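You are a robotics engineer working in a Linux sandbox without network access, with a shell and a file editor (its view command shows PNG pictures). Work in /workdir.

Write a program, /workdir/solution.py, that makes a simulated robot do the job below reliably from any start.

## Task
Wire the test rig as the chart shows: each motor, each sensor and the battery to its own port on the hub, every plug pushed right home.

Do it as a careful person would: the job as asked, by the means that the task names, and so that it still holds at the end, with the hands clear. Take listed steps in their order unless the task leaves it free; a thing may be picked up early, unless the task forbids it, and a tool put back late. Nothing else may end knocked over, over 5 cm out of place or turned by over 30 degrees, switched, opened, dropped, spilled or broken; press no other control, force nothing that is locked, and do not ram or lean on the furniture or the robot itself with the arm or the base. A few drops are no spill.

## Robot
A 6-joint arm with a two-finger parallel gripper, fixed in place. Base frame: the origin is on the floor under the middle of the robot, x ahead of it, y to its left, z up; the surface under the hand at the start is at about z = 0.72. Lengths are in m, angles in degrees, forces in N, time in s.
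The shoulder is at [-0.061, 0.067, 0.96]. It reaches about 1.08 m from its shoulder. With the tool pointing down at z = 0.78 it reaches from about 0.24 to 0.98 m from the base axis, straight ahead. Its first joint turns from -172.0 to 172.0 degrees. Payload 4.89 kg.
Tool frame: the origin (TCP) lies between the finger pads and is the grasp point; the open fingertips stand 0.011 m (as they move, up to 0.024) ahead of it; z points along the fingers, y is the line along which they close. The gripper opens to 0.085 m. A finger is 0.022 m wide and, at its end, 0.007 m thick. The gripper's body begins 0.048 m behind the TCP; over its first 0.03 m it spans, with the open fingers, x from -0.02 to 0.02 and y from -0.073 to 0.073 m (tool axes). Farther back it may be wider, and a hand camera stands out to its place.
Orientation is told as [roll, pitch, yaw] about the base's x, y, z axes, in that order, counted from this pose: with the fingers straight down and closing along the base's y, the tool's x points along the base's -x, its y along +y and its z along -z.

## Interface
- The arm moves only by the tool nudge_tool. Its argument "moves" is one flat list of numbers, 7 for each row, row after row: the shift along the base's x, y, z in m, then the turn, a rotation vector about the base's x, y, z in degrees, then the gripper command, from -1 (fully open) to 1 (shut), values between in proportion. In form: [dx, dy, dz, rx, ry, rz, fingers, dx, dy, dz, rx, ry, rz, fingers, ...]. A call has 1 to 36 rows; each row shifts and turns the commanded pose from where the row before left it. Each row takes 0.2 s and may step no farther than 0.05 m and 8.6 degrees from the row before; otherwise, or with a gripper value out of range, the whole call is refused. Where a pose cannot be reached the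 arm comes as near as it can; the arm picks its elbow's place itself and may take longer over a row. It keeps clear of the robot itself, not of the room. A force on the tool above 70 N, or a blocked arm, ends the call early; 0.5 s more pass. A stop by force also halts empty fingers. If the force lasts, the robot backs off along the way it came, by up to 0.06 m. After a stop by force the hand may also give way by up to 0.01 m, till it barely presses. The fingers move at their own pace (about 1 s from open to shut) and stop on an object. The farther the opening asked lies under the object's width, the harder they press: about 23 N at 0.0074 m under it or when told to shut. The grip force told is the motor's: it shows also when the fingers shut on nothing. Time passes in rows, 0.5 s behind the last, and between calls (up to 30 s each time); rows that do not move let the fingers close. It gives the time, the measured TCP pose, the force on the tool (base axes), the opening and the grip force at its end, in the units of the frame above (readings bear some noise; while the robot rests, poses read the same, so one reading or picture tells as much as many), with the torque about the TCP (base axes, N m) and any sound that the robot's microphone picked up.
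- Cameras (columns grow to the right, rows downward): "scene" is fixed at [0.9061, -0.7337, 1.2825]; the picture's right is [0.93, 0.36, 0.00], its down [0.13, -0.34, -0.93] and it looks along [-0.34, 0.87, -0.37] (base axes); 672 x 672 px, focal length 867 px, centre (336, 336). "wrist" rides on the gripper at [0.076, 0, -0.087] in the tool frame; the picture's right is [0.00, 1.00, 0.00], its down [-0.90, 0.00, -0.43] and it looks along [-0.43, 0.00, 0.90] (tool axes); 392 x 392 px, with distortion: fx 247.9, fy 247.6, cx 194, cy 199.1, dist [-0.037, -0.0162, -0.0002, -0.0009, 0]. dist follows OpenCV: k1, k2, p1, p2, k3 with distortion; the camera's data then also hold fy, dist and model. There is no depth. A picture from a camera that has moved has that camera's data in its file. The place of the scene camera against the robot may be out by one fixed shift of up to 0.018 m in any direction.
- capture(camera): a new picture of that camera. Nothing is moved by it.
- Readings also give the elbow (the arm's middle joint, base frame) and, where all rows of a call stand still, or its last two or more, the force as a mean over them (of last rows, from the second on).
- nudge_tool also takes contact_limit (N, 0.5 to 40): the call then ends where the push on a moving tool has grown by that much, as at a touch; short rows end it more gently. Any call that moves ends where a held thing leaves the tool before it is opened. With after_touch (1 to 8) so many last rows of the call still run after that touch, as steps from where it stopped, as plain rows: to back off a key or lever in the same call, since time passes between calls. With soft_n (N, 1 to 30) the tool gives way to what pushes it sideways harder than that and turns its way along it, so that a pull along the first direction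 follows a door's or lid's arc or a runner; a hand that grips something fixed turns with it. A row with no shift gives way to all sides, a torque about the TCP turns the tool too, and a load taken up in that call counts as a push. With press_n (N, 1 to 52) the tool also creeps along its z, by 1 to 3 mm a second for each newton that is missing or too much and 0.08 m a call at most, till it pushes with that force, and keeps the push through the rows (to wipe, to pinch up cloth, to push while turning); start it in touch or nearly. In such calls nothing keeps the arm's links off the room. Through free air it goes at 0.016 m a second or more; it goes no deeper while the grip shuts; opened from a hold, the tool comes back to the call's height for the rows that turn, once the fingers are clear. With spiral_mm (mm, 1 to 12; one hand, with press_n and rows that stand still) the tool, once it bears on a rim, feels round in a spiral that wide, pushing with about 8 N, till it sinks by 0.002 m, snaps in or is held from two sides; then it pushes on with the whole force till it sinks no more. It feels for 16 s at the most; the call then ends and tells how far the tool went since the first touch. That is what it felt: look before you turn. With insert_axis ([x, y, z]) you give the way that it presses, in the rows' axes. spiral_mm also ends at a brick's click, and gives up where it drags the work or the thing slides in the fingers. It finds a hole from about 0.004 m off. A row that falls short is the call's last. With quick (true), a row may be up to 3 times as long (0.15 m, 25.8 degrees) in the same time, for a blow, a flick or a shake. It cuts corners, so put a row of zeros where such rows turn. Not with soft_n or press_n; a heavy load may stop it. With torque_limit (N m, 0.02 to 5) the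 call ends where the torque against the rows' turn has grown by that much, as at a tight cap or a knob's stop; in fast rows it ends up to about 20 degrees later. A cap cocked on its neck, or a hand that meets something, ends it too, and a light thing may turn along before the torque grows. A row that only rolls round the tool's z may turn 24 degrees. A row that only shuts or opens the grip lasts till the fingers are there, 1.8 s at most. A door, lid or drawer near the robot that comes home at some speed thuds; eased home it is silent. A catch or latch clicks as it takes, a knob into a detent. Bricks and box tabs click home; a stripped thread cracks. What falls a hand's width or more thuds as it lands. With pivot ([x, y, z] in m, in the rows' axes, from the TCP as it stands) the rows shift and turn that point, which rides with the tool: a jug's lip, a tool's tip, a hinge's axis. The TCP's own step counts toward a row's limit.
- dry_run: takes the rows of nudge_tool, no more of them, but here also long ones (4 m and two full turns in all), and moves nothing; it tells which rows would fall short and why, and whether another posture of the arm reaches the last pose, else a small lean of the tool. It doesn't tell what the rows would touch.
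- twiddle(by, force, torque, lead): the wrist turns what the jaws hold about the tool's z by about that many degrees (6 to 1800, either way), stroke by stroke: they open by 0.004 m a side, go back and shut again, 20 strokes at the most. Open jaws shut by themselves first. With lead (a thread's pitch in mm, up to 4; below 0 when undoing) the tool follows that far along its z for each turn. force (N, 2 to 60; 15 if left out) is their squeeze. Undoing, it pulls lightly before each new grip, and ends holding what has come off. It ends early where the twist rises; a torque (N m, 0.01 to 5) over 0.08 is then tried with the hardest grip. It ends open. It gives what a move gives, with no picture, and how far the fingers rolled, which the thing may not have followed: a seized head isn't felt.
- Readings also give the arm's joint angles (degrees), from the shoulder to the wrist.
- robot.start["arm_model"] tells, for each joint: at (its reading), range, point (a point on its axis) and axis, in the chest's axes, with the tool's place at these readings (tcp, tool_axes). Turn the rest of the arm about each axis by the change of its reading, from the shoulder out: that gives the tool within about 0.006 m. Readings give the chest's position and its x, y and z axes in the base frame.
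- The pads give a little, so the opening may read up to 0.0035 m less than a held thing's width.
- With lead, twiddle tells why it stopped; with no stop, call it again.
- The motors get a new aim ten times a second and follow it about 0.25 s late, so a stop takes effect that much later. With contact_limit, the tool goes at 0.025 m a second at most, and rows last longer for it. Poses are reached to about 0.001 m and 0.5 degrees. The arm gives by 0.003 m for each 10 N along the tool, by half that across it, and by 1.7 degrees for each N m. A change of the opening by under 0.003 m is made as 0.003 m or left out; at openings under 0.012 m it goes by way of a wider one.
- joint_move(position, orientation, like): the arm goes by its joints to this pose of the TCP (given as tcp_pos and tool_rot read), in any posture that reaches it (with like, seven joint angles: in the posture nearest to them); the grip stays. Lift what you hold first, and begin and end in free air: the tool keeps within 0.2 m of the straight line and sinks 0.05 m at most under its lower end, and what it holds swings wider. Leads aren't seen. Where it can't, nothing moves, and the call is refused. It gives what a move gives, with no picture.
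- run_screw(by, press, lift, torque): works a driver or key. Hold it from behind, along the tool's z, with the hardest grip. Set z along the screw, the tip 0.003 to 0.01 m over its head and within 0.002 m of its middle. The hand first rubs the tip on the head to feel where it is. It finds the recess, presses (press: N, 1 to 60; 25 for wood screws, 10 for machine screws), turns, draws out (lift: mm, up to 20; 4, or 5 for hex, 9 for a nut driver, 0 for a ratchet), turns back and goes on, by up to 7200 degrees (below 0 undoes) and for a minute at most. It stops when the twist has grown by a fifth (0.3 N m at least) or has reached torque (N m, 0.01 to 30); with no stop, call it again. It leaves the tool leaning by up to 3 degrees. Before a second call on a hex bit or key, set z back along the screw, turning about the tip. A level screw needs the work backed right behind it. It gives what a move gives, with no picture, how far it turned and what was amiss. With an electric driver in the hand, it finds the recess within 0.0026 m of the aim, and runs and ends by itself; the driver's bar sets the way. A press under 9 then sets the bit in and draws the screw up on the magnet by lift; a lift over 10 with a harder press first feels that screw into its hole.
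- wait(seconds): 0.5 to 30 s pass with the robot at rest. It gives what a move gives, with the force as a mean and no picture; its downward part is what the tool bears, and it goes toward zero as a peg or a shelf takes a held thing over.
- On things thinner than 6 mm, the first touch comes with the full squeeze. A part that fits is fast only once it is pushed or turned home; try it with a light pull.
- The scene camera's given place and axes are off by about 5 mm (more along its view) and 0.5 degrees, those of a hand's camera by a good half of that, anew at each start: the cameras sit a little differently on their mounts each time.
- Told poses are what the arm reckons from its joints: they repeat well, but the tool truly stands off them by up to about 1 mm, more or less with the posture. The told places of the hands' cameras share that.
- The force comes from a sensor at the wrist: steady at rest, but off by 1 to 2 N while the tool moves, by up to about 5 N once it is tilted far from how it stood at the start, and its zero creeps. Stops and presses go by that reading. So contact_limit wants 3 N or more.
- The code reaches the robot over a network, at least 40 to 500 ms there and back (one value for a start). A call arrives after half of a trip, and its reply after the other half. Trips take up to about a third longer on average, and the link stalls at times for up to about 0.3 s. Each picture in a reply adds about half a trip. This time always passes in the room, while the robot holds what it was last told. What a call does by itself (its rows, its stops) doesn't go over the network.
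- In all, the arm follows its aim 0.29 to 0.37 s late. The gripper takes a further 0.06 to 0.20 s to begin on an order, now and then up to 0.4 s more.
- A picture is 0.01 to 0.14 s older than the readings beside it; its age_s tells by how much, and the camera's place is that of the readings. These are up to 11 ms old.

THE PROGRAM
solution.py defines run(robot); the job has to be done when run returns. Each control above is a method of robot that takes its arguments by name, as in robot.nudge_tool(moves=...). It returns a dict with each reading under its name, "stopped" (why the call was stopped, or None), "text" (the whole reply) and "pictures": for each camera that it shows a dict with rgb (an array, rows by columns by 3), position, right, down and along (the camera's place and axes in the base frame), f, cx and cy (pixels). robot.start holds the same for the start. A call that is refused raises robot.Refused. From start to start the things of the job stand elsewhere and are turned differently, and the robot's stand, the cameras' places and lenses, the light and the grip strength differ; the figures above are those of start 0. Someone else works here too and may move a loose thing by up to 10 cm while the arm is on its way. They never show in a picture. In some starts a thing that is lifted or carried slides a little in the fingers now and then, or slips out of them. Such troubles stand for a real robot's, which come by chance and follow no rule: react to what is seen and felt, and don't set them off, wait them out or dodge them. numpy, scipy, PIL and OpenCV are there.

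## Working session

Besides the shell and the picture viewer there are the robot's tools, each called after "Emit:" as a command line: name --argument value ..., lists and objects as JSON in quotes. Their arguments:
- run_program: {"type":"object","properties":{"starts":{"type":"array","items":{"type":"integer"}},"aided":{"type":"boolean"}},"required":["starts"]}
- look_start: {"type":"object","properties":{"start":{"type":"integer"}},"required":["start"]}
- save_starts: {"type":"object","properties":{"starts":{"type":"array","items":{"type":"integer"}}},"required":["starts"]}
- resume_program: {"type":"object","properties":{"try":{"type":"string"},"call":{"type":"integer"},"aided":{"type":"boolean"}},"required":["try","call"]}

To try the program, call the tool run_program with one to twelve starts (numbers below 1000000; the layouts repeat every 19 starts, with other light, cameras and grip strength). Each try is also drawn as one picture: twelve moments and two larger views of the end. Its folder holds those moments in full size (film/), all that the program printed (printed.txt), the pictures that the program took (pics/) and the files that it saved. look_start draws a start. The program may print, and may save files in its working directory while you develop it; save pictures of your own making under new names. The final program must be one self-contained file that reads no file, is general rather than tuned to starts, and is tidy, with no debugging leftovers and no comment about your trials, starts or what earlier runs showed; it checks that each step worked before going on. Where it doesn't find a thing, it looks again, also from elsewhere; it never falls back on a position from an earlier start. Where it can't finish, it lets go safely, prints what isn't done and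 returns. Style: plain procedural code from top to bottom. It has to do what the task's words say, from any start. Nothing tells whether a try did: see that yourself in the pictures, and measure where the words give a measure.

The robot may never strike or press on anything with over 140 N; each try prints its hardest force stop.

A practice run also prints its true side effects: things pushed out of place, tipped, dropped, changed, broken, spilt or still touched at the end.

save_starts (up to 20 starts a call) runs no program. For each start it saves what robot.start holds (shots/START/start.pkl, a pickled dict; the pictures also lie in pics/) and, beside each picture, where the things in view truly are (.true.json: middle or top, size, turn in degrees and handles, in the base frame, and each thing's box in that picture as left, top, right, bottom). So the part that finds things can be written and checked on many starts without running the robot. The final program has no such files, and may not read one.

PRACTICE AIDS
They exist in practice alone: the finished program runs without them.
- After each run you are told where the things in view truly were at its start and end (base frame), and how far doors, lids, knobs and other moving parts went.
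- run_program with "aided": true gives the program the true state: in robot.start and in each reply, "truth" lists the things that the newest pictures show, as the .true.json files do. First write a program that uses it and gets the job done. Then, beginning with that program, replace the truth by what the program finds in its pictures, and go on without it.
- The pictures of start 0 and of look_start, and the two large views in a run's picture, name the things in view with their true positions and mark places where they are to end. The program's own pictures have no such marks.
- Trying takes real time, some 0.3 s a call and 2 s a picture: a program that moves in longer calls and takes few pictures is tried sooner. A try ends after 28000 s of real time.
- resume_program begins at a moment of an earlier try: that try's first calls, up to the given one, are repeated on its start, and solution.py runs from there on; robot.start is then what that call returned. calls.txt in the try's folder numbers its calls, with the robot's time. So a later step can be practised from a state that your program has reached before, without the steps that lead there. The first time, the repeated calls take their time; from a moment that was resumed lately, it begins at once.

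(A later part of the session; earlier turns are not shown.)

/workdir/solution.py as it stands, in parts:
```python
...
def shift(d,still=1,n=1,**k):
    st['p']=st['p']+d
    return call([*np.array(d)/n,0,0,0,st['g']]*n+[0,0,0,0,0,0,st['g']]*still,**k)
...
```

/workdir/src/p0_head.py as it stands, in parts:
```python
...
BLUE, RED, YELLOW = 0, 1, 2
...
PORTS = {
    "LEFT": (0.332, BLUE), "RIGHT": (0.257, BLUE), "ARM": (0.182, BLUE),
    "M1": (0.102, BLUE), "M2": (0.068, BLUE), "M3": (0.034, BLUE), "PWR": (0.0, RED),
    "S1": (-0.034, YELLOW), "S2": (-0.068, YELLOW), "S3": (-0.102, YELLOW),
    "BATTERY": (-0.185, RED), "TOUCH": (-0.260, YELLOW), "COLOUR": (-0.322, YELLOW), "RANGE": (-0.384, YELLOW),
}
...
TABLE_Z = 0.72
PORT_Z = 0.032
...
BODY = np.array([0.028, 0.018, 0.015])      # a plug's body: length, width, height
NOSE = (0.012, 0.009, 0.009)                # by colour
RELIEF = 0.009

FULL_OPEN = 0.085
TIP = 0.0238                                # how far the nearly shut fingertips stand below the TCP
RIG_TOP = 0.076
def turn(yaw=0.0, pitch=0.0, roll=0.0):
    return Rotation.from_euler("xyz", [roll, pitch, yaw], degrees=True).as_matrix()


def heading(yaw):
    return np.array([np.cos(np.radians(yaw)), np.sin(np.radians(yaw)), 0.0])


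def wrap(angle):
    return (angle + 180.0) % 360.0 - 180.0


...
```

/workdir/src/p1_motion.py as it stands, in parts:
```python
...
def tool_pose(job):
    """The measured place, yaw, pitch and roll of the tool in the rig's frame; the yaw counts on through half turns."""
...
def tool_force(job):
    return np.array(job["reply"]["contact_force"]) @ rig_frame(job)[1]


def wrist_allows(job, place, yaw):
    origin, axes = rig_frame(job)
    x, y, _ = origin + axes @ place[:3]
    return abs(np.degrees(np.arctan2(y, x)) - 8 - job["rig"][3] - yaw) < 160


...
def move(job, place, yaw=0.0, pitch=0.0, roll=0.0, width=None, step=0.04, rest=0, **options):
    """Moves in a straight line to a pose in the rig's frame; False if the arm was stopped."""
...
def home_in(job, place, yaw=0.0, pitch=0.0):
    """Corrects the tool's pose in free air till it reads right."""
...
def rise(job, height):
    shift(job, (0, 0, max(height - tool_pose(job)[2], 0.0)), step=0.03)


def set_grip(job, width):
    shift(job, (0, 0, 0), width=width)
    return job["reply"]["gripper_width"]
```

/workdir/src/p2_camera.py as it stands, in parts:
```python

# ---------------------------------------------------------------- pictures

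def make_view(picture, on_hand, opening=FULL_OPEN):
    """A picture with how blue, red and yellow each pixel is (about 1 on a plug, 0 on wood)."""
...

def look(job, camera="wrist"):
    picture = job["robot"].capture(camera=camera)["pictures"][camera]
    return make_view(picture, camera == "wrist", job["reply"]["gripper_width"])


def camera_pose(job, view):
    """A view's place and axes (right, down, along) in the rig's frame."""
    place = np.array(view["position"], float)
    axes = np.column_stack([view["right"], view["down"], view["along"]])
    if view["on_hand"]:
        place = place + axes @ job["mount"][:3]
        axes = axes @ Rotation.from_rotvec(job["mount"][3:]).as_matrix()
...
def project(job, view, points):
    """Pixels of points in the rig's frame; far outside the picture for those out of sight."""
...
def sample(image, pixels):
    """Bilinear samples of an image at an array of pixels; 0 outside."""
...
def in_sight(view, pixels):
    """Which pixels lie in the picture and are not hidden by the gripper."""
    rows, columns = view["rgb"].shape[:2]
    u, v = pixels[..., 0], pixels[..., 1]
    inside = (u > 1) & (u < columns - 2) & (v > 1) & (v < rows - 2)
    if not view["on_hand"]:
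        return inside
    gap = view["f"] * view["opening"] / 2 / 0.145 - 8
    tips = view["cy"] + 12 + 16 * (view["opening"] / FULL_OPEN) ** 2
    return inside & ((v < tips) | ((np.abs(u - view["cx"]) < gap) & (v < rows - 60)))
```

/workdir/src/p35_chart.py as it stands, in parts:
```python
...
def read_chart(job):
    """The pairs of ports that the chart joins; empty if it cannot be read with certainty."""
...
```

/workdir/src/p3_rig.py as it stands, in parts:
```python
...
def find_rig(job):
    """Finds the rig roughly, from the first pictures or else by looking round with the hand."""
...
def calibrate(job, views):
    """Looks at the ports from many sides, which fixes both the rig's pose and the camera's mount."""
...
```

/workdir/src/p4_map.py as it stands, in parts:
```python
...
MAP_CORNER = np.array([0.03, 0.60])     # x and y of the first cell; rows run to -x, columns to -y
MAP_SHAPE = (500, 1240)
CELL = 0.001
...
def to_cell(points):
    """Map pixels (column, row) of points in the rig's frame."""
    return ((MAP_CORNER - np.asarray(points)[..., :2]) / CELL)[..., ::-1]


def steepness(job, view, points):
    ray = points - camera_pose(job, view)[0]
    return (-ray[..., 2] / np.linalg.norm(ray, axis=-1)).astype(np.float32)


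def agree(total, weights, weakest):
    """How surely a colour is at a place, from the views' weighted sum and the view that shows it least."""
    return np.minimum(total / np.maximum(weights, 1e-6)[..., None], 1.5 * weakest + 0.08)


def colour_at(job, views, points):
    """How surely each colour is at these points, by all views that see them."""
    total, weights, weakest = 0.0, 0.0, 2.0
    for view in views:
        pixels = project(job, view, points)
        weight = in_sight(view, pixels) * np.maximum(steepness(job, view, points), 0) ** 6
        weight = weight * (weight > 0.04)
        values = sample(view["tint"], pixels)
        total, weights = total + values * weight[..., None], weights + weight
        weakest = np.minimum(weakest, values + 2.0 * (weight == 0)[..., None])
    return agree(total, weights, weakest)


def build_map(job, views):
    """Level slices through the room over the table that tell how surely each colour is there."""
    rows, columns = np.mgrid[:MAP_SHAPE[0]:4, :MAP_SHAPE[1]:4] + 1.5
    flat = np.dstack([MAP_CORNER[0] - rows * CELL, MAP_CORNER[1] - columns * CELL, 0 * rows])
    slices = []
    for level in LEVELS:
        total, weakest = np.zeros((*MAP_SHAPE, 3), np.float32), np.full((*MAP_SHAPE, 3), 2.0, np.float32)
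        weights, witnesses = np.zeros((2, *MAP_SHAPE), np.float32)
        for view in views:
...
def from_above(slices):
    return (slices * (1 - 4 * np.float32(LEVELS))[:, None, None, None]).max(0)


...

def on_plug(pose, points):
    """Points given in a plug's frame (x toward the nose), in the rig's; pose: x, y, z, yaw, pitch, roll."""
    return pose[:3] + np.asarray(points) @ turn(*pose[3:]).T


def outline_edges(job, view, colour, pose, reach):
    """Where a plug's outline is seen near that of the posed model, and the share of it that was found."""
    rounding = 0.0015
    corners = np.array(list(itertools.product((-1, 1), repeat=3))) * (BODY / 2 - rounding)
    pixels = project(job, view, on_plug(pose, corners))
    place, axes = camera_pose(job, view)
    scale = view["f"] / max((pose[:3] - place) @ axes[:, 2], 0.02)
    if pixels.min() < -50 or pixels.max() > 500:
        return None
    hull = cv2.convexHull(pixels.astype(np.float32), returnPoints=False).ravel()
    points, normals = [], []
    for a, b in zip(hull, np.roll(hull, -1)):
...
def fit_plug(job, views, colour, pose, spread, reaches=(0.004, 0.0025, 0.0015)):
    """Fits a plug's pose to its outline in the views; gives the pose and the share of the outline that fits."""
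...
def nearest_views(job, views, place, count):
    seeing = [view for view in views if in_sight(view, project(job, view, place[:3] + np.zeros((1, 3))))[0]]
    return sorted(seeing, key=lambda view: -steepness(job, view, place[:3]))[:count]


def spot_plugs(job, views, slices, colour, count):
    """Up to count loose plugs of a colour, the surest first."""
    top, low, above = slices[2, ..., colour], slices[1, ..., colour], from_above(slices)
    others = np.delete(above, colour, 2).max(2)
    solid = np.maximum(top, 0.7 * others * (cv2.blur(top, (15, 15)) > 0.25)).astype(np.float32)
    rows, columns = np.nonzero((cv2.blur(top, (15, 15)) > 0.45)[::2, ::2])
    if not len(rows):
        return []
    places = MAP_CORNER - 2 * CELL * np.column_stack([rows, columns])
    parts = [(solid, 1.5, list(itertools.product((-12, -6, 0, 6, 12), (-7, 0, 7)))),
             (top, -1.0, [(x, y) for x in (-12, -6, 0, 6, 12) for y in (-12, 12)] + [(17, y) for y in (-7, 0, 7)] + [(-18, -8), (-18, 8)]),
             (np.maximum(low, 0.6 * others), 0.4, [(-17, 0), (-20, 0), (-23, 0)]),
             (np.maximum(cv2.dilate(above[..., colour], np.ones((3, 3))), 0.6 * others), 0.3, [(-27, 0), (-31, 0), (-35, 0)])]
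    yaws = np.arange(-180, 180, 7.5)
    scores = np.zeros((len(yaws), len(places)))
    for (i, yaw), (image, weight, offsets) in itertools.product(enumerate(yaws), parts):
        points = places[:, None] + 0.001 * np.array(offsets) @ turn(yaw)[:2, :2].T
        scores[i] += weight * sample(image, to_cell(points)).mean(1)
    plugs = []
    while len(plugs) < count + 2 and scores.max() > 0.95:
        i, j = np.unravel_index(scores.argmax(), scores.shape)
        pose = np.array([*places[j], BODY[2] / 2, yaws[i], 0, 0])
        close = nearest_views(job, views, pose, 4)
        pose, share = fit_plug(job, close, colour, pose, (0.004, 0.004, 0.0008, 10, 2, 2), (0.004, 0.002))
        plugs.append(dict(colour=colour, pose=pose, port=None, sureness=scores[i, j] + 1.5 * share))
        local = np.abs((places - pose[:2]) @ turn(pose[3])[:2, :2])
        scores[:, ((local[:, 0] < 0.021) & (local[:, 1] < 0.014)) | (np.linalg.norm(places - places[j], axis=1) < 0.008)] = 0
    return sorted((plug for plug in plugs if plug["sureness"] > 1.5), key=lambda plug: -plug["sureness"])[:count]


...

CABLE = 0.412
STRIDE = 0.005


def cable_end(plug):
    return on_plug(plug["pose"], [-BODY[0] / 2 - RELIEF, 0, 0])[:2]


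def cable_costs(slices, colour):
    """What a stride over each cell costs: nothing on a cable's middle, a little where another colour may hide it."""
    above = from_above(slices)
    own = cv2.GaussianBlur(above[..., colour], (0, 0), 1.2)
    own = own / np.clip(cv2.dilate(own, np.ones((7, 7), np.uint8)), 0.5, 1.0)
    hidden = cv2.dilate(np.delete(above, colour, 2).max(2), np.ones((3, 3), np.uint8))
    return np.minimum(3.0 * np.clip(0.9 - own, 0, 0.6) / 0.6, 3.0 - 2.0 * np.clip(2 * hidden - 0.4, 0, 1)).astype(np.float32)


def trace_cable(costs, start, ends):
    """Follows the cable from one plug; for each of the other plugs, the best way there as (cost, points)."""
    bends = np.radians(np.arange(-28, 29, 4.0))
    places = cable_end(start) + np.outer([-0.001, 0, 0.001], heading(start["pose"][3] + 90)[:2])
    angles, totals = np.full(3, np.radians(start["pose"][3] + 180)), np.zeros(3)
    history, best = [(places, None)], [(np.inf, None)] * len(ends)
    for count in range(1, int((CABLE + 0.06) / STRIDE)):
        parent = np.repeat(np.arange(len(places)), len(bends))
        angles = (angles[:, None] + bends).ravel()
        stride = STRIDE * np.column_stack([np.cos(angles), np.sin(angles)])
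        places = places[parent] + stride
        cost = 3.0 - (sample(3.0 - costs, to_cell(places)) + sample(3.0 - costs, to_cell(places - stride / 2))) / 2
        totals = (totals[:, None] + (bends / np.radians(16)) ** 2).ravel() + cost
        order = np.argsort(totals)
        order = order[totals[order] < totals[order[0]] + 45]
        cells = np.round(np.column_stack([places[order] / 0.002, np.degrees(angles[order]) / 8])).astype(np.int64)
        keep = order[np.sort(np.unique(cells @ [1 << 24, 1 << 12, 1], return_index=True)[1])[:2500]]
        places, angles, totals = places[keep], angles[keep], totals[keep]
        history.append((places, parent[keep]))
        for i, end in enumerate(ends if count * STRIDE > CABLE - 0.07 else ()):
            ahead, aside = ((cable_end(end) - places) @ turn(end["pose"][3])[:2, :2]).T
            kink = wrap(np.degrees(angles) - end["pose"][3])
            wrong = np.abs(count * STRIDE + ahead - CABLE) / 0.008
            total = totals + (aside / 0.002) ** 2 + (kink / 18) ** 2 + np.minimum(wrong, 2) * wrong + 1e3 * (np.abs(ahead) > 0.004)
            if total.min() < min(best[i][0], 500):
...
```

```bash
cd /workdir; python3 - <<'E'
s=open('src/p2_camera.py').read()
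s=s.replace('''def look(job, camera="wrist"):
    picture = job["robot"].capture(camera=camera)["pictures"][camera]
    return make_view(picture, camera == "wrist", job["reply"]["gripper_width"])
''','''def look(job, camera="wrist"):
    """A new view, with the pixels marked that seated plugs hide."""
    picture = job["robot"].capture(camera=camera)["pictures"][camera]
    view = make_view(picture, camera == "wrist", job["reply"]["gripper_width"])
    view["hidden"] = np.zeros(view["rgb"].shape[:2], np.uint8)
    for name in job["seated"]:
        pixels = project(job, view, on_plug(seated_pose(name), CORNERS * (BODY / 2 + 0.0015)))
        if np.abs(pixels).max() < 2000:
            cv2.fillConvexPoly(view["hidden"], cv2.convexHull(np.round(pixels).astype(np.int32)), 1)
    return view
''')
s=s.replace('''    if not view["on_hand"]:
        return inside
''','''    if "hidden" in view:
        inside &= view["hidden"][np.clip(v, 0, rows - 1).astype(int), np.clip(u, 0, columns - 1).astype(int)] == 0
    if not view["on_hand"]:
        return inside
''').replace("are not hidden by the gripper","are not hidden by the gripper or a seated plug")
open('src/p2_camera.py','w').write(s)

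s=open('src/p0_head.py').read()
s=s.replace('RELIEF = 0.009\n','RELIEF = 0.009\nCABLE = 0.412                               # between the two strain reliefs\nCORNERS = np.array(list(itertools.product((-1, 1), repeat=3)))\n')
s+='''

def seated_pose(name):
    return np.array([-BODY[0] / 2, PORTS[name][0], PORT_Z, 0.0, 0.0, 0.0])


def on_plug(pose, points):
    """Points given in a plug's frame (x toward the nose), in the rig's; pose: x, y, z, yaw, pitch, roll."""
    return pose[:3] + np.asarray(points) @ turn(*pose[3:]).T
'''
open('src/p0_head.py','w').write(s)

s=open('src/p4_map.py').read()
a=s.index('def on_plug');b=s.index('def outline_edges');s=s[:a]+s[b:]
s=s.replace('np.array(list(itertools.product((-1, 1), repeat=3))) * (BODY','CORNERS * (BODY')
a=s.index('def colour_at');b=s.index('def build_map')
s=s[:a]+'''def clutter_at(job, views, points):
    """How surely some lead is at these points, by all views that see them."""
    total, weights, weakest = 0.0, 0.0, 2.0
    for view in views:
        pixels = project(job, view, points)
        weight = in_sight(view, pixels) * np.maximum(steepness(job, view, points), 0) ** 6
        weight = weight * (weight > 0.04)
        values = sample(view["tint"], pixels).max(-1, keepdims=True)
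        total, weights = total + values * weight[..., None], weights + weight
        weakest = np.minimum(weakest, values + 2.0 * (weight == 0)[..., None])
    return agree(total, weights, weakest)[..., 0]


'''+s[b:]
s=s.replace('MAP_SHAPE = (500, 1240)','MAP_SHAPE = (520, 1240)')
s=s.replace('''        plugs.append(dict(colour=colour, pose=pose, port=None, sureness=scores[i, j] + 1.5 * share))''','''        plugs.append(dict(colour=colour, pose=pose, port=None, sureness=float(scores[i, j] + 1.5 * share)))''')
a=s.index('CABLE = 0.412');
s=s[:a]+'''STRIDE = 0.005


def cable_end(plug):
    return on_plug(plug["pose"], [-BODY[0] / 2 - RELIEF, 0, 0])[:2]


def cable_gains(slices, colour):
    """What a stride over each cell earns: 3 on a cable's middle, 2 where another colour may hide it."""
    above = from_above(slices)
    own = cv2.GaussianBlur(above[..., colour], (0, 0), 1.2)
    own = own / np.clip(cv2.dilate(own, np.ones((7, 7), np.uint8)), 0.5, 1.0)
    hidden = cv2.dilate(np.delete(above, colour, 2).max(2), np.ones((3, 3), np.uint8))
    return np.maximum(5.0 * np.clip(own - 0.3, 0, 0.6), 2.0 * np.clip(2 * hidden - 0.4, 0, 1)).astype(np.float32)


def follow_cable(gains, plug, length):
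    """The likely ways of a plug's cable: for each stride their places, headings, costs and earlier strides."""
    bends = np.radians(np.arange(-28, 29, 4.0))
    places = cable_end(plug) + np.outer([-0.001, 0, 0.001], heading(plug["pose"][3] + 90)[:2])
    angles, totals = np.full(3, np.radians(plug["pose"][3] + 180)), np.zeros(3)
    strides = [(places, angles, totals, np.zeros(3, int))]
    for _ in range(int(length / STRIDE)):
        parent = np.repeat(np.arange(len(places)), len(bends))
        angles = (angles[:, None] + bends).ravel()
        stride = STRIDE * np.column_stack([np.cos(angles), np.sin(angles)])
        places = places[parent] + stride
        cost = 3.0 - (sample(gains, to_cell(places)) + sample(gains, to_cell(places - stride / 2))) / 2
        totals = (totals[:, None] + (bends / np.radians(16)) ** 2).ravel() + cost
        order = np.flatnonzero(totals < totals.min() + 35)
        order = order[np.argsort(totals[order])]
        cells = np.round(np.column_stack([places[order] / 0.002, np.degrees(angles[order]) / 8])).astype(np.int64)
        keep = order[np.sort(np.unique(cells @ [1 << 24, 1 << 12, 1], return_index=True)[1])[:1200]]
        places, angles, totals = places[keep], angles[keep], totals[keep]
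        strides.append((places, angles, totals, parent[keep]))
    return strides


def way_back(strides, index):
    """The points of the way that ends at this index in the last stride."""
    points = []
    for places, _, _, parent in strides[::-1]:
        points.append(places[index])
        index = parent[index]
    return np.array(points[::-1])


def way_to(strides, plug):
    """The cost and the points of the best way that enters this plug after about one cable's length."""
    best = (np.inf, 0, 0)
    for count in range(int((CABLE - 0.06) / STRIDE), len(strides)):
        places, angles, totals, _ = strides[count]
        ahead, aside = ((cable_end(plug) - places) @ turn(plug["pose"][3])[:2, :2]).T
        kink = wrap(np.degrees(angles) - plug["pose"][3])
        wrong = np.abs(count * STRIDE + ahead - CABLE) / 0.008
        costs = totals + (aside / 0.002) ** 2 + (kink / 18) ** 2 + np.minimum(wrong, 2) * wrong + 1e3 * (np.abs(ahead) > 0.004)
        best = min(best, (float(costs.min()), count, int(costs.argmin())))
    return best[0], way_back(strides[:best[1] + 1], best[2])
'''
open('src/p4_map.py','w').write(s)
E
cat > src/p5_leads.py <<'E'


# ---------------------------------------------------------------- keeping track of the leads

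def pairings(items):
    if len(items) < 2:
        yield ()
    for other in items[1:]:
        for rest in pairings([item for item in items[1:] if item != other]):
            yield ((items[0], other),) + rest


def ports_of(colour):
    return [name for name in PORTS if PORTS[name][1] == colour]


def folded_cost(first, second):
    """How unlike the two ends of a folded lead two plugs lie."""
    if first["pose"] is None or second["pose"] is None:
        return 10.0
    ahead, aside = (second["pose"][:2] - first["pose"][:2]) @ turn(first["pose"][3])[:2, :2]
    twist = wrap(second["pose"][3] - first["pose"][3])
    return min(20.0, (twist / 10) ** 2 + (ahead / 0.012) ** 2 + (max(abs(aside) - 0.055, 0) / 0.012) ** 2)


def moved_cost(before, now):
    """How unlikely it is that a plug seen now is the one that was seen before."""
    if before["port"] or now["port"]:
        return 0.0 if before["port"] == now["port"] else 1e3
    if before["pose"] is None or now["pose"] is None:
        return 8.0
    way = np.linalg.norm(before["pose"][:2] - now["pose"][:2]) + 0.0005 * abs(wrap(before["pose"][3] - now["pose"][3]))
    return way / 0.03 if before.get("stirred") else 10 * (1 - np.exp(-way / 0.015)) + way / 0.025


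def update_leads(job, slices, colour, loose):
    """Takes in the plugs of a colour, traces their cables and weighs anew which two are ends of one lead."""
    plugs = [dict(colour=colour, pose=seated_pose(name), port=name) for name in ports_of(colour) if name in job["seated"]] + loose
    plugs += [dict(colour=colour, pose=None, port=None) for _ in range(len(ports_of(colour)) - len(plugs))]
    gains, numbers, traced = cable_gains(slices, colour), list(range(len(plugs))), {}
    seen = [i for i in numbers if plugs[i]["pose"] is not None]
    for i in seen:
        strides = follow_cable(gains, plugs[i], CABLE + 0.04 if i != seen[-1] else 0.12)
        plugs[i]["cable"] = way_back(strides[:24], 0)
        traced.update({(i, j): way_to(strides, plugs[j]) for j in seen if j > i})
    odds = {pairs: sum(min(traced.get(pair, [50.0])[0], 60.0) for pair in pairs) for pairs in pairings(numbers)}
    least = min(odds.values())
    odds = {pairs: 0.1 * (cost - least) + min(max(cost - least - 8, 0), 25) for pairs, cost in odds.items()}
    if colour in job["plugs"]:
        moved = np.array([[moved_cost(before, now) for now in plugs] for before in job["plugs"][colour]])
        earlier = dict.fromkeys(odds, np.inf)
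        for order in itertools.permutations(numbers):
            cost = moved[numbers, order].sum()
            for pairs, before in job["odds"][colour].items() if cost < 1e3 else ():
                now = tuple(sorted(tuple(sorted((order[i], order[j]))) for i, j in pairs))
                earlier[now] = min(earlier[now], before + cost)
    else:
        earlier = {pairs: sum(folded_cost(plugs[i], plugs[j]) for i, j in pairs) for pairs in odds}
    odds = {pairs: cost + earlier[pairs] for pairs, cost in odds.items()}
    best = min(odds, key=odds.get)
    job["plugs"][colour], job["odds"][colour] = plugs, {pairs: min(cost - odds[best], 60) for pairs, cost in odds.items()}
    for i, j in best:
        plugs[i]["mate"], plugs[j]["mate"] = plugs[j], plugs[i]
        if traced.get((i, j), [np.inf])[0] < 60:
            plugs[i]["cable"], plugs[j]["cable"] = traced[i, j][1], traced[i, j][1][::-1]


def survey(job, colours):
    """Looks over the leads of these colours; where a plug is missing, again from more places."""
    span = [PORTS[name][0] for colour in colours for name in ports_of(colour)]
    span += [y for colour in colours for plug in job["plugs"].get(colour, ()) if plug["pose"] is not None for y in plug["cable"][:, 1]]
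    left, right = min(max(span) + 0.03, 0.45), max(min(span) - 0.03, -0.48)
    ys = np.linspace(left, right, max(3, int((left - right) / 0.2) + 2))
    wider = np.linspace(min(left + 0.1, 0.5), max(right - 0.1, -0.52), len(ys) + 1)
    views = []
    rise(job, 0.11)
    for rows in (((-0.08, ys), (-0.25, ys)), ((-0.16, wider), (-0.02, wider))):
        for x, line in rows:
            for y in sorted(line, reverse=bool(tool_pose(job)[1] > line.mean())):
                move(job, (x, y, 0.19), width=FULL_OPEN, rest=1)
                views.append(look(job))
        slices = build_map(job, views)
        wanted = {colour: len(set(ports_of(colour)) - set(job["seated"])) for colour in colours}
        loose = {colour: spot_plugs(job, views, slices, colour, wanted[colour]) if wanted[colour] else [] for colour in colours}
        if all(sum(plug["sureness"] > 2.1 for plug in loose[colour]) == wanted[colour] for colour in colours):
            break
    job["views"], job["clutter"] = views, from_above(slices).max(2)
    for colour in colours:
        update_leads(job, slices, colour, loose[colour])


def all_plugs(job):
    return [plug for plugs in job["plugs"].values() for plug in plugs if plug["pose"] is not None]
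E
cat > src/p6_pick.py <<'E'


# ---------------------------------------------------------------- taking hold of a plug

DEEP, SHALLOW = 0.0025, 0.0057      # the fingertips' height over a plug's underside
HOLD = -0.002                       # the grip's place along a plug


def hits_solid(job, plug, place, yaw, opening):
    """Whether the hand, its fingertips at this place, would meet the rig or another plug."""
    tips = [(x, side * (opening / 2 + out), up) for x in (-0.011, -0.004, 0.004, 0.011) for side in (-1, 1)
            for out, up in ((0.0, 0.0), (0.007, 0.0), (0.0, 0.009), (0.013, 0.009), (0.0, 0.022), (0.015, 0.022), (0.015, 0.035))]
    links = [(x, side * (opening / 2 + 0.028), 0.048) for x in (-0.017, 0.017) for side in (-1, 1)]
    points = place + np.array(tips + links) @ turn(yaw).T
    beside = (points[:, 1] < PORTS["LEFT"][0] + 0.06) & (points[:, 1] > PORTS["RANGE"][0] - 0.06)
    if (beside & (points[:, 0] > np.where(points[:, 2] < 0.006, -0.0135, -0.003)) & (points[:, 2] < 0.066)).any():
        return True
    for other in all_plugs(job):
        if other is not plug and np.linalg.norm(other["pose"][:2] - place[:2]) < 0.09:
            x, y, z = ((points - other["pose"][:3]) @ turn(other["pose"][3])).T
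            half = np.where(np.abs(x) < BODY[0] / 2 + 0.001, BODY[1] / 2 + 0.001, 0.006)
            if ((x > -0.023) & (x < BODY[0] / 2 + NOSE[other["colour"]]) & (np.abs(y) < half) & (z < BODY[2] / 2 + 0.001)).any():
                return True
    return False


def finger_clutter(job, views, place, yaw, alongs, inner, opening):
    """For each shift along the jaws, the area (mm2) of cable that the fingers would come down on."""
    xs = np.arange(min(alongs) - 0.012, max(alongs) + 0.0125, 0.002)
    ys = np.arange(inner, opening / 2 + 0.0085, 0.002)
    grid = np.stack(np.meshgrid(xs, np.append(ys, -ys), np.arange(0.0015, 0.034, 0.0025), indexing="ij"), -1)
    filled = np.clip((clutter_at(job, views, place + grid @ turn(yaw).T) - 0.45) / 0.2, 0, 1)
    areas = 4 * filled.max(2).sum(1)
    return np.array([areas[np.abs(xs - along) < 0.0121].sum() for along in alongs])


def plan_grip(job, views, plug, shallow_only=False):
    """The best way to get the fingers round a plug: they come down where it is free and slide to its middle."""
    pose, alongs, options = plug["pose"], np.arange(-0.030, 0.025, 0.002), []
    for depth, opening in itertools.product((SHALLOW,) if shallow_only else (DEEP, SHALLOW), (0.026, 0.023)):
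        tips = np.array([*pose[:2], max(pose[2] - BODY[2] / 2, 0.0) + depth])
        areas = finger_clutter(job, views, tips, pose[3], alongs, BODY[1] / 2 + 0.003, opening)
        free = np.array([not hits_solid(job, plug, tips + along * heading(pose[3]), pose[3], opening) for along in alongs])
        for i, along in enumerate(alongs):
            hold = float(np.clip(along, -0.008, HOLD))
            way = (alongs > min(along, hold) - 1e-6) & (alongs < max(along, hold) + 1e-6)
            if free[way].all() and (depth == SHALLOW or along == hold):
                cost = areas[i] + 0.1 * areas[way].max() + 500 * abs(hold - HOLD) + 300 * abs(along - hold)
                cost += 4 * (along != hold) + 4 * (along < hold) + 2 * (depth == SHALLOW) + 1.5 * (opening < 0.025)
                options.append(dict(cost=float(cost), along=along, hold=hold, tips=tips, opening=opening))
    return min(options, key=lambda option: option["cost"], default=dict(cost=np.inf))


def inspect(job, plug):
    """Looks closely at a loose plug and refines its pose; gives the views, or none if it is not there."""
    x, y = plug["pose"][:2]
    views, side = [], np.sign(tool_pose(job)[1] - y)
    for ahead, aside in ((0.076, 0.075 * side), (0.076, 0.0), (0.076, -0.075 * side), (-0.02, 0.0)):
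        move(job, (min(x + ahead, 0.04), y + aside, 0.11), width=FULL_OPEN, rest=1)
        views.append(look(job))
    fits = [fit_plug(job, views, plug["colour"], [x, y, z, plug["pose"][3], 0, roll], (0.003, 0.003, 0.002, 8, 6, 6))
            for z, roll in ((BODY[2] / 2, 0), (BODY[1] / 2, 90))]
    pose, share = fits[int(fits[1][1] > fits[0][1] + 0.1)]
    body = on_plug(pose, [(along, across, 0.005) for along in (-0.009, 0, 0.009) for across in (-0.005, 0.005)])
    if share < 0.3 or np.linalg.norm(pose[:2] - (x, y)) > 0.008 or np.median(clutter_at(job, views, body)) < 0.5:
        return []
    if abs(pose[2] - BODY[2] / 2) < 0.0013 and np.abs(pose[4:]).max() < 4.5:
        pose[2], pose[4:] = BODY[2] / 2, 0.0
    plug["pose"] = pose
    return views


def come_down(job, tips, yaw, opening):
    """Lowers the open fingers to a place; False if they met something on the way."""
    move(job, (*tips[:2], max(tool_pose(job)[2], 0.11)), yaw, width=opening)
    above = tips + [0, 0, TIP + 0.036]
    move(job, above, yaw, step=0.02, rest=1)
    home_in(job, above, yaw)
    move(job, tips + [0, 0, TIP], yaw, step=0.005, contact_limit=4)
    return tool_pose(job)[2] < tips[2] + TIP + 0.003


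def let_go(job, opening=0.026):
    set_grip(job, opening)
    rise(job, 0.11)


def wrist_yaw(job, place, yaw):
    """The tool's yaw for jaws across this heading: facing along it where the wrist allows, else the other way."""
    yaw = wrap(yaw)
    return yaw if wrist_allows(job, place, yaw) and abs(yaw) < 150 else wrap(yaw + 180)


def grip_plug(job, plug, grip):
    """Shuts the fingers on a plug as planned; gives the opening, 0 if the fingers did not get there."""
    yaw, way = wrist_yaw(job, plug["pose"], plug["pose"][3]), heading(plug["pose"][3])
    if not come_down(job, grip["tips"] + grip["along"] * way, yaw, grip["opening"]):
        return 0.0
    if grip["along"] != grip["hold"]:
        if not move(job, grip["tips"] + grip["hold"] * way + [0, 0, TIP], yaw, step=0.004, contact_limit=6):
            return 0.0
    return set_grip(job, 0.0)


def seen_in_hand(job, colour, held):
    """A held plug's pose in the tool's frame as the hand camera sees it, and the share of its outline that fits."""
    tool = tool_pose(job)
    frame = dict(job, rig=np.array([*job["reply"]["tcp_pos"], tool[3] + job["rig"][3]]))
    view = dict(look(job), holding=True, hidden=np.zeros((1, 1)))
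    del view["hidden"]
    lean = turn(0, tool[4])
    guess = [*(lean @ held[:3]), 0, held[4] + tool[4], 0]
    pose, share = fit_plug(frame, [view], colour, guess, (0.004, 0.0006, 0.004, 1.5, 8, 1.5), (0.006, 0.003, 0.0015))
    return np.array([*(pose[:3] @ lean), pose[3], pose[4] - tool[4], pose[5]]), share


def free_ground(job, plug, places):
    """How crowded the table is round each of these places, leaving out the plug's own end of its lead."""
    clutter = np.clip(2 * job["clutter"] - 0.6, 0, 1)
    own = np.vstack([on_plug(plug["pose"], [[0.008, 0, 0]])[:, :2], plug["cable"][:16]])
    cv2.polylines(clutter, [to_cell(own).astype(np.int32)], False, 0, 12)
    cv2.circle(clutter, to_cell(plug["pose"]).astype(int).tolist(), 19, 0, -1)
    crowded = sample(cv2.GaussianBlur(clutter, (0, 0), 17), to_cell(places))
    return crowded + 10 * (np.maximum(places[:, 0] + 0.07, 0) + np.maximum(-0.29 - places[:, 0], 0))


def put_down(job, plug, held):
    """Lays the held plug on free table nearby."""
    tool = tool_pose(job)
    places = np.array([(x, tool[1] + y) for x in np.arange(-0.2, -0.07, 0.02) for y in np.arange(-0.08, 0.081, 0.02)])
    costs = free_ground(job, plug, places) + 0.3 * np.linalg.norm(places - tool[:2], axis=1)
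    if plug["mate"]["port"]:
        costs += np.linalg.norm(places - cable_end(plug["mate"]), axis=1) > CABLE - 0.09
    place, yaw = places[costs.argmin()], tool[3]
    if abs(wrap(yaw - plug["pose"][3])) > 120 and tool[2] < 0.045:
        yaw -= np.clip(wrap(plug["pose"][3]), -90, 90)
    move(job, (min(tool[0], -0.06), tool[1], 0.07), tool[3], contact_limit=8)
    move(job, (*place, 0.07), yaw, contact_limit=8)
    plug["pose"] = np.array([*tool_pose(job)[:2], BODY[2] / 2, wrap(plug["pose"][3] + yaw - tool[3]), 0, 0])
    shift(job, (0, 0, max(BODY[2] / 2 - held[2], TIP + 0.002) - tool_pose(job)[2]), step=0.005, contact_limit=4)
    let_go(job, 0.03)


def roll_over(job, side):
    """Tips the held plug, which stood on its narrow side, onto its flat one."""
    tool = tool_pose(job)
    swing = turn(tool[3]) @ (turn(0, 0, 55 * side) - np.eye(3)) @ [0, 0, -0.018]
    back = np.array([min(tool[0], -0.09), tool[1], tool[2] + 0.02])
    move(job, back, tool[3], contact_limit=8)
    move(job, back - swing, tool[3], roll=55 * side, contact_limit=8)
    shift(job, (0, 0, -0.009), step=0.003, contact_limit=4)
    set_grip(job, 0.034)
    shift(job, turn(tool[3], 0, 55 * side) @ [0, 0, 0.03], step=0.01)
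    rise(job, 0.12)


def pull_free(job, views, plug, turn_number):
    """Draws a plug that cannot be gripped to free table by its own cable; False if that cannot be pinched."""
    cable, options = plug["cable"], []
    for i in range(3, min(len(cable) - 3, 22)):
        step = cable[i - 2] - cable[i + 2]
        yaw, tips = np.degrees(np.arctan2(step[1], step[0])), np.array([*cable[i], 0.0017])
        for opening in (0.016, 0.012):
            if not hits_solid(job, plug, tips, yaw, opening):
                area = finger_clutter(job, views, tips, yaw, [0.0], 0.0055, opening)[0]
                options.append((area + 1.5 * i + 4 * (opening < 0.014) + 20 * np.cos(1.3 * i + 2.1 * turn_number) * (turn_number > 0), i, yaw, opening))
    if not options:
        return False
    _, i, yaw, opening = min(options)
    swings = np.arange(-60, 61, 15) * (1.0 if i < 8 else 0.4)
    pulls = np.array([length * heading(yaw + 180 + swing) for length in (0.04, 0.06, 0.08, 0.1) for swing in swings])
    costs = free_ground(job, plug, plug["pose"][:2] + pulls[:, :2]) + 0.3 * np.linalg.norm(pulls, axis=1)
    costs += 10 * np.maximum(cable[i, 0] + pulls[:, 0] + 0.05, 0)
    if plug["mate"]["port"]:
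        costs += np.linalg.norm(cable[i] + pulls[:, :2] - cable_end(plug["mate"]), axis=1) > CABLE - i * STRIDE - 0.05
    pull, back = pulls[costs.argmin()], 0.02 * heading(yaw + 180)
    come_down(job, np.array([*cable[i], 0.0017]), wrist_yaw(job, plug["pose"][:3], yaw), opening)
    pinched = 0.001 < set_grip(job, 0.0) < 0.01
    if pinched:
        if shift(job, back + [0, 0, 0.005], step=0.005, contact_limit=6):
            shift(job, pull - back + [0, 0, 0.009], step=0.005, contact_limit=6)
        shift(job, (0, 0, TIP + 0.004 - tool_pose(job)[2]), step=0.005, contact_limit=4)
        plug["pose"] = plug["pose"] + [*(tool_pose(job)[:2] - cable[i]), 0, 0, 0, 0]
    let_go(job, 0.016)
    return pinched
E
cat > src/p7_insert.py <<'E'


# ---------------------------------------------------------------- plugging in

CARRY_Z = 0.053
AIMS = ((0, 0), (0, 0.002), (0, -0.002), (0.002, 0), (-0.002, 0), (0, 0.004), (0, -0.004))


def holds_plug(job):
    return abs(job["reply"]["gripper_width"] - BODY[1]) < 0.0015


def tool_for(held, centre):
    """The tool's place and pitch that put the held plug level at this centre, facing the rig."""
    return np.asarray(centre) - turn(0, -held[4]) @ [held[0], 0, held[2]], -held[4]


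def carry(job, plug, held, name, shed):
    """Lifts the held plug and brings it in front of a port; False if it is lost or its cable catches."""
    if shed and not shift(job, -0.04 * heading(plug["pose"][3]) + [0, 0, 0.003], step=0.005, contact_limit=7):
        return False
    tool = tool_pose(job)
    height = CARRY_Z - held[2]
    goal, pitch = tool_for(held, (-0.07, PORTS[name][0], CARRY_Z))
    stops = [((*tool[:2], height), tool[3], 0.0), (goal, 0.0, pitch)]
    if tool[0] > -0.05:
        stops.insert(1, ((-0.06, tool[1], height), tool[3], 0.0))
    stops.append((tool_for(held, (-BODY[0] / 2 - NOSE[plug["colour"]] - 0.01, PORTS[name][0], PORT_Z + 0.004))[0], 0.0, pitch))
    for place, yaw, pitch in stops:
        if not (move(job, place, yaw, pitch, step=0.005, contact_limit=6) and holds_plug(job)):
            return False
    return True


def ease_off(job):
    """Takes back the push of the hand."""
    for _ in range(5):
        push = -tool_force(job)[0]
        if push < 3.0:
            break
        shift(job, (-push / 4500, 0, 0), rest=1)


def push_home(job, colour, held, name):
    """Pushes the plug along the port's axis; True once it has snapped in and goes no farther."""
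    def gap():
        tool = tool_pose(job)
        return -(tool[0] + (turn(0, tool[4]) @ held[:3])[0] + BODY[0] / 2)

    job["heard"] = ""
    shift(job, (gap() + 0.009, 0, 0), step=0.002, contact_limit=21)
    if "snap" not in job["heard"] and gap() < NOSE[colour] - 0.003:
        shift(job, (gap() + 0.012, 0, 0), step=0.002, contact_limit=float(np.clip(33 + tool_force(job)[0], 5, 33)))
    if "snap" not in job["heard"]:
        return False
    shift(job, (0.008, 0, 0), step=0.001, contact_limit=float(np.clip(22 + tool_force(job)[0], 4, 22)))
    ease_off(job)
    return True


def insert(job, plug, held, bias, name):
    """Aims the held plug at a port and pushes it home, trying round the aim if it misses; True once it is seated."""
    colour = plug["colour"]
    for aside, up in AIMS:
        seen, share = seen_in_hand(job, colour, held + bias)
        slid = seen - bias - held
        note("   aim", aside, up, "slid", (slid * [1e3, 1e3, 1e3, 1, 1, 1]).round(1), round(share, 2))
        if not holds_plug(job) or share < 0.25:
            return False
        if np.linalg.norm(slid[[0, 2]]) > 0.0018 or abs(slid[4]) > 5:
            held[[0, 2, 4]] += slid[[0, 2, 4]]
        if held[0] < -0.001 or held[0] > 0.016 or held[2] < -TIP - 0.002 or abs(held[4]) > 22:
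            return False
        place, pitch = tool_for(held, (-BODY[0] / 2 - NOSE[colour] - 0.004, PORTS[name][0] + aside, PORT_Z + up))
        move(job, place, 0.0, pitch, step=0.004, rest=1, contact_limit=6)
        home_in(job, place, 0.0, pitch)
        if push_home(job, colour, held, name):
            return True
        ease_off(job)
        shift(job, (place[0] - 0.003 - tool_pose(job)[0], 0, 0), step=0.003, rest=1)
    return False


def plug_in(job, plug, name):
    """One go at bringing a loose plug into a port, or at least into a better place for it."""
    views = inspect(job, plug)
    if not views:
        note("  not there")
        return
    tries = job["tries"][name] = job["tries"].get(name, 0) + 1
    crowded = any(abs(PORTS[other][0] - PORTS[name][0]) < 0.04 for other in job["seated"])
    grip = plan_grip(job, views, plug, crowded)
    note("  pose", (plug["pose"] * [1e3, 1e3, 1e3, 1, 1, 1]).round(1), {k: np.round(v, 4).tolist() for k, v in grip.items() if k != "tips"})
    plug["stirred"] = plug["mate"]["stirred"] = True
    if grip["cost"] > 25 + 15 * (tries - 1) or job["fumbled"] == name:
        job["fumbled"] = None
        pulled = pull_free(job, views, plug, tries - 1)
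        note("  pulled", pulled)
        if pulled or grip["cost"] == np.inf:
            return
    ahead = on_plug(plug["pose"], list(itertools.product(np.arange(0.018, 0.03, 0.002), (-0.012, -0.008, 0.008, 0.012), (0.004, 0.009))))
    shed = grip["along"] < grip["hold"] or clutter_at(job, views, ahead).max() > 0.6
    opening = grip_plug(job, plug, grip)
    tool = tool_pose(job)
    held = np.array([*((plug["pose"][:3] - tool[:3]) @ turn(*tool[3:])), 0.0, plug["pose"][4] - tool[4], 0.0]) * [1, 0, 1, 1, 1, 1]
    note("  opening", opening, "held", (held * [1e3, 1e3, 1e3, 1, 1, 1]).round(1), "shed", shed)
    if abs(opening - BODY[2]) < 0.0012:
        roll_over(job, 1)
    elif not holds_plug(job):
        job["fumbled"] = name
        let_go(job, grip["opening"])
    elif abs(wrap(tool[3] - plug["pose"][3])) > 90:
        put_down(job, plug, held)
    else:
        seen, share = seen_in_hand(job, plug["colour"], held)
        note("  bias", ((seen - held) * [1e3, 1e3, 1e3, 1, 1, 1]).round(1), round(share, 2))
        if share < 0.25 or np.abs(seen - held)[:3].max() > 0.005:
            let_go(job, grip["opening"])
        elif carry(job, plug, held, name, shed) and insert(job, plug, held, seen - held, name):
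            plug["port"], plug["pose"] = name, seated_pose(name)
            job["seated"].append(name)
            let_go(job, 0.0235)
        elif job["reply"]["gripper_width"] > 0.01:
            note("  put down", job["reply"]["stopped"])
            plug["pose"] = tool_pose(job) * [1, 1, 1, 1, 0, 0]
            put_down(job, plug, held)
        else:
            note("  lost", job["reply"]["stopped"])
            plug["pose"] = tool_pose(job) * [1, 1, 0, 1, 0, 0]
            let_go(job)
E
cat > src/p8_plan.py <<'E'


# ---------------------------------------------------------------- the order of the work

def hanging_loop(link):
    """Points along which a lead will about lie once it joins two ports."""
    first, second = (PORTS[name][0] for name in link)
    depth = np.sqrt((CABLE / 2) ** 2 - (0.6 * (second - first)) ** 2) * 0.95
    along = np.linspace(0, np.pi, 60)
    loop = np.column_stack([-0.037 - depth * np.sin(along), first + (second - first) * (1 - np.cos(along)) / 2])
    return np.vstack([loop, list(itertools.product((-0.01, -0.025), (first, second)))])


def left_end_first(plug):
    """A lead's plugs, first the one that goes to the left port if the cable is to lie without a curl."""
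    steps = np.diff(plug["cable"], axis=0)
    if len(steps) * STRIDE < CABLE / 2:
        left = plug["pose"][1] > plug["mate"]["pose"][1]
    else:
        angles = np.degrees(np.unwrap(np.arctan2(steps[:, 1], steps[:, 0])))
        left = angles[-1] - angles[0] + wrap(plug["pose"][3]) - wrap(plug["mate"]["pose"][3]) > 0
    return (plug, plug["mate"]) if left else (plug["mate"], plug)


def next_step(job, links):
    """The plug to move next and its port: the free end of a lead that is begun, else the handiest new lead."""
    partner = dict(links + [link[::-1] for link in links])
    loose = [plug for plug in all_plugs(job) if not plug["port"]]
    for plug in loose:
        name = partner.get(plug["mate"]["port"])
        if name and job["tries"].get(name, 0) < MOST_TRIES:
            return plug, name
    trouble = {id(plug): min(plan_grip(job, nearest_views(job, job["views"], plug["pose"], 4), plug)["cost"], 60) / 15 for plug in loose}
    options = []
    for colour in (BLUE, RED, YELLOW):
        leads = [left_end_first(plug) for plug in loose
                 if plug["colour"] == colour and plug["mate"]["pose"] is not None and not plug["mate"]["port"] and id(plug) < id(plug["mate"])]
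        free = [sorted(link, key=lambda name: -PORTS[name][0]) for link in links if PORTS[link[0]][1] == colour
                and not any(name in job["seated"] or job["tries"].get(name, 0) >= MOST_TRIES for name in link)]
        count = min(len(leads), len(free))
        for chosen, order in itertools.product(itertools.permutations(leads, count), itertools.permutations(free, count)) if count else ():
            ways = np.array([[PORTS[name][0] - plug["pose"][1] for plug, name in zip(*pair)] for pair in zip(chosen, order)])
            lead, link = chosen[0], order[0]
            loop = hanging_loop(link)
            cost = 25 * (ways ** 2).sum() + trouble[id(lead[0])] + trouble[id(lead[1])]
            cost -= 25 * min((np.array([[PORTS[name][0] - plug["pose"][1] for plug, name in zip(*pair)] for pair in zip(chosen, other)]) ** 2).sum()
                             for other in itertools.permutations(free, count))
            for plug in loose:
                near = np.linalg.norm(loop - plug["pose"][:2], axis=1).min()
                cost += 0 if any(plug is end for end in lead) else np.exp(-(near / 0.03) ** 2) * (3 if plug["pose"][0] > -0.055 else 1.2)
            for end in (0, 1):
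                mate = lead[1 - end]["pose"]
                crossing = max(0.0, ways[0, end] * (-1, 1)[end])
                covering = 2 * (abs(mate[1] - PORTS[link[end]][0]) < 0.03) * (2 if mate[0] > -0.06 else 0.5)
                extra = 20 * crossing + 2 * abs(ways[0, end]) + covering + 0.5 * (trouble[id(lead[end])] - trouble[id(lead[1 - end])])
                options.append((cost + extra + 0.7 * job["tries"].get(link[end], 0), lead[end], link[end]))
    return min(options, key=lambda option: option[0])[1:] if options else None


MOST_TRIES = 9


def run(robot):
    job = dict(robot=robot, reply=robot.start, rig=np.array([0.0, 0.0, TABLE_Z, 0.0]), mount=np.zeros(6), width=FULL_OPEN,
               heard="", seated=[], plugs={}, odds={}, tries={}, fumbled=None)
    views = find_rig(job)
    if not views or not calibrate(job, views):
        print("Not done: the rig was not found, so nothing is wired.")
        return
    move(job, (-0.1, 0.1, 0.2))
    links = read_chart(job)
    if not links:
        print("Not done: the chart could not be read, so nothing is wired.")
        return
    note(links, job["rig"].round(4))
    move(job, (-0.1, 0.1, 0.22))
    colours = (BLUE, RED, YELLOW)
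    for _ in range(50):
        survey(job, colours)
        step = next_step(job, links)
        if not step:
            break
        plug, name = step
        note(f"t={job['reply']['t']:.0f}", name, (plug["pose"][:2] * 1000).round())
        plug_in(job, plug, name)
        unfinished = tuple(colour for colour in (BLUE, RED, YELLOW) if colour == plug["colour"] or set(ports_of(colour)) - set(job["seated"]))
        colours = (plug["colour"],) if len(job["seated"]) % 2 else unfinished
    note("seated", len(job["seated"]), f"t={job['reply']['t']:.0f}")
    move(job, (-0.2, 0.0, 0.3), width=FULL_OPEN)
E
cat > src/dbg_tail.py <<'E'


LOG = []
def note(*a):
    print(f"[{len(LOG) - 1}]", *a, flush=True)

def show_map(t):
    t=np.clip(t,0,1);im=np.full(t.shape,40.,np.float32)
    for c,rgb in enumerate(((70,130,255),(255,40,40),(255,230,0))): im=im*(1-t[...,c:c+1])+t[...,c:c+1]*np.array(rgb)
    return im.astype(np.uint8)

_build, _survey, _LAST = build_map, survey, {}
def build_map(job, views):
    _LAST["s"] = _build(job, views)
    return _LAST["s"]
def survey(job, colours):
    import pickle, time
    t0 = time.process_time()
    _survey(job, colours)
    im = show_map(from_above(_LAST["s"]) * 0.7)
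    txt = ""
    for c in colours:
        P = job["plugs"][c]; o = sorted(job["odds"][c].items(), key=lambda kv: kv[1])
        txt += " %s%s m%s" % ("BRY"[c], [round(p.get("sureness", 0), 1) for p in P if not p["port"]], round(o[1][1]) if len(o) > 1 else "")
        for (i, j), col in zip(o[0][0], ((255,255,255),(0,255,0),(255,0,255))):
            for p in (P[i], P[j]):
                if p["pose"] is None: continue
                cv2.polylines(im,[(to_cell(on_plug(p['pose'],[[-.014,-.009,0],[.014,-.009,0],[.02,0,0],[.014,.009,0],[-.014,.009,0]]))*16).astype(np.int32)],True,col,1,cv2.LINE_AA,4)
                cv2.polylines(im,[(to_cell(p["cable"])*16).astype(np.int32)],False,col,1,cv2.LINE_AA,4)
    cv2.putText(im, str(len(LOG) - 1), (140, 420), 0, 0.8, (255, 255, 255), 2)
    cv2.imwrite("map_%04d.png" % (len(LOG) - 1), im[..., ::-1])
    pickle.dump({k: v for k, v in job.items() if k not in ("robot", "views", "clutter")}, open("job_%04d.pkl" % (len(LOG) - 1), "wb"))
    note("survey", len(job["views"]), txt, "cpu %.0f" % (time.process_time() - t0))

_run = run
def run(robot):
    import pickle, time
    cv2.setNumThreads(1)
    out = open("log.pkl", "wb")
    def keep(item):
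        LOG.append(item[0]); pickle.dump(item, out); out.flush()
    keep(("start", {}, dict(robot.start)))
    class Rec:
        start = robot.start
        Refused = robot.Refused
        def __getattr__(self, name):
            def f(**k):
                r = getattr(robot, name)(**k)
                d = dict(r)
                if d.get("pictures"):
                    d["pictures"] = {c: dict(p, rgb=cv2.imencode(".jpg", np.ascontiguousarray(p["rgb"]), [cv2.IMWRITE_JPEG_QUALITY, 97, cv2.IMWRITE_JPEG_SAMPLING_FACTOR, cv2.IMWRITE_JPEG_SAMPLING_FACTOR_444])[1]) for c, p in d["pictures"].items()}
                keep((name, k, d))
                return r
            return f
    t0 = time.time()
    try:
        _run(Rec())
    finally:
        print("real", round(time.time() - t0), "cpu", round(time.process_time()))
E
cat > mk.sh <<'E'
cd /workdir; cat $(ls src/p*.py | LC_ALL=C sort -t_ -k1.6,1) src/dbg_tail.py > solution.py; python3 -m py_compile solution.py; python3 -m pyflakes solution.py 2>/dev/null
E
mv src/p35_chart.py src/p3z_chart.py; echo 'cd /workdir; export LC_ALL=C; cat src/p*.py src/dbg_tail.py > solution.py; python3 -m py_compile solution.py' > mk.sh; sh mk.sh; wc solution.py; df -h /workdir | tail -1; du -sh runs/006_start0 runs/006_start0/*
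```

```text
 1220  8056 63354 solution.py
/dev/vda        252G  1.7G   80G   3% /
25M	runs/006_start0
```

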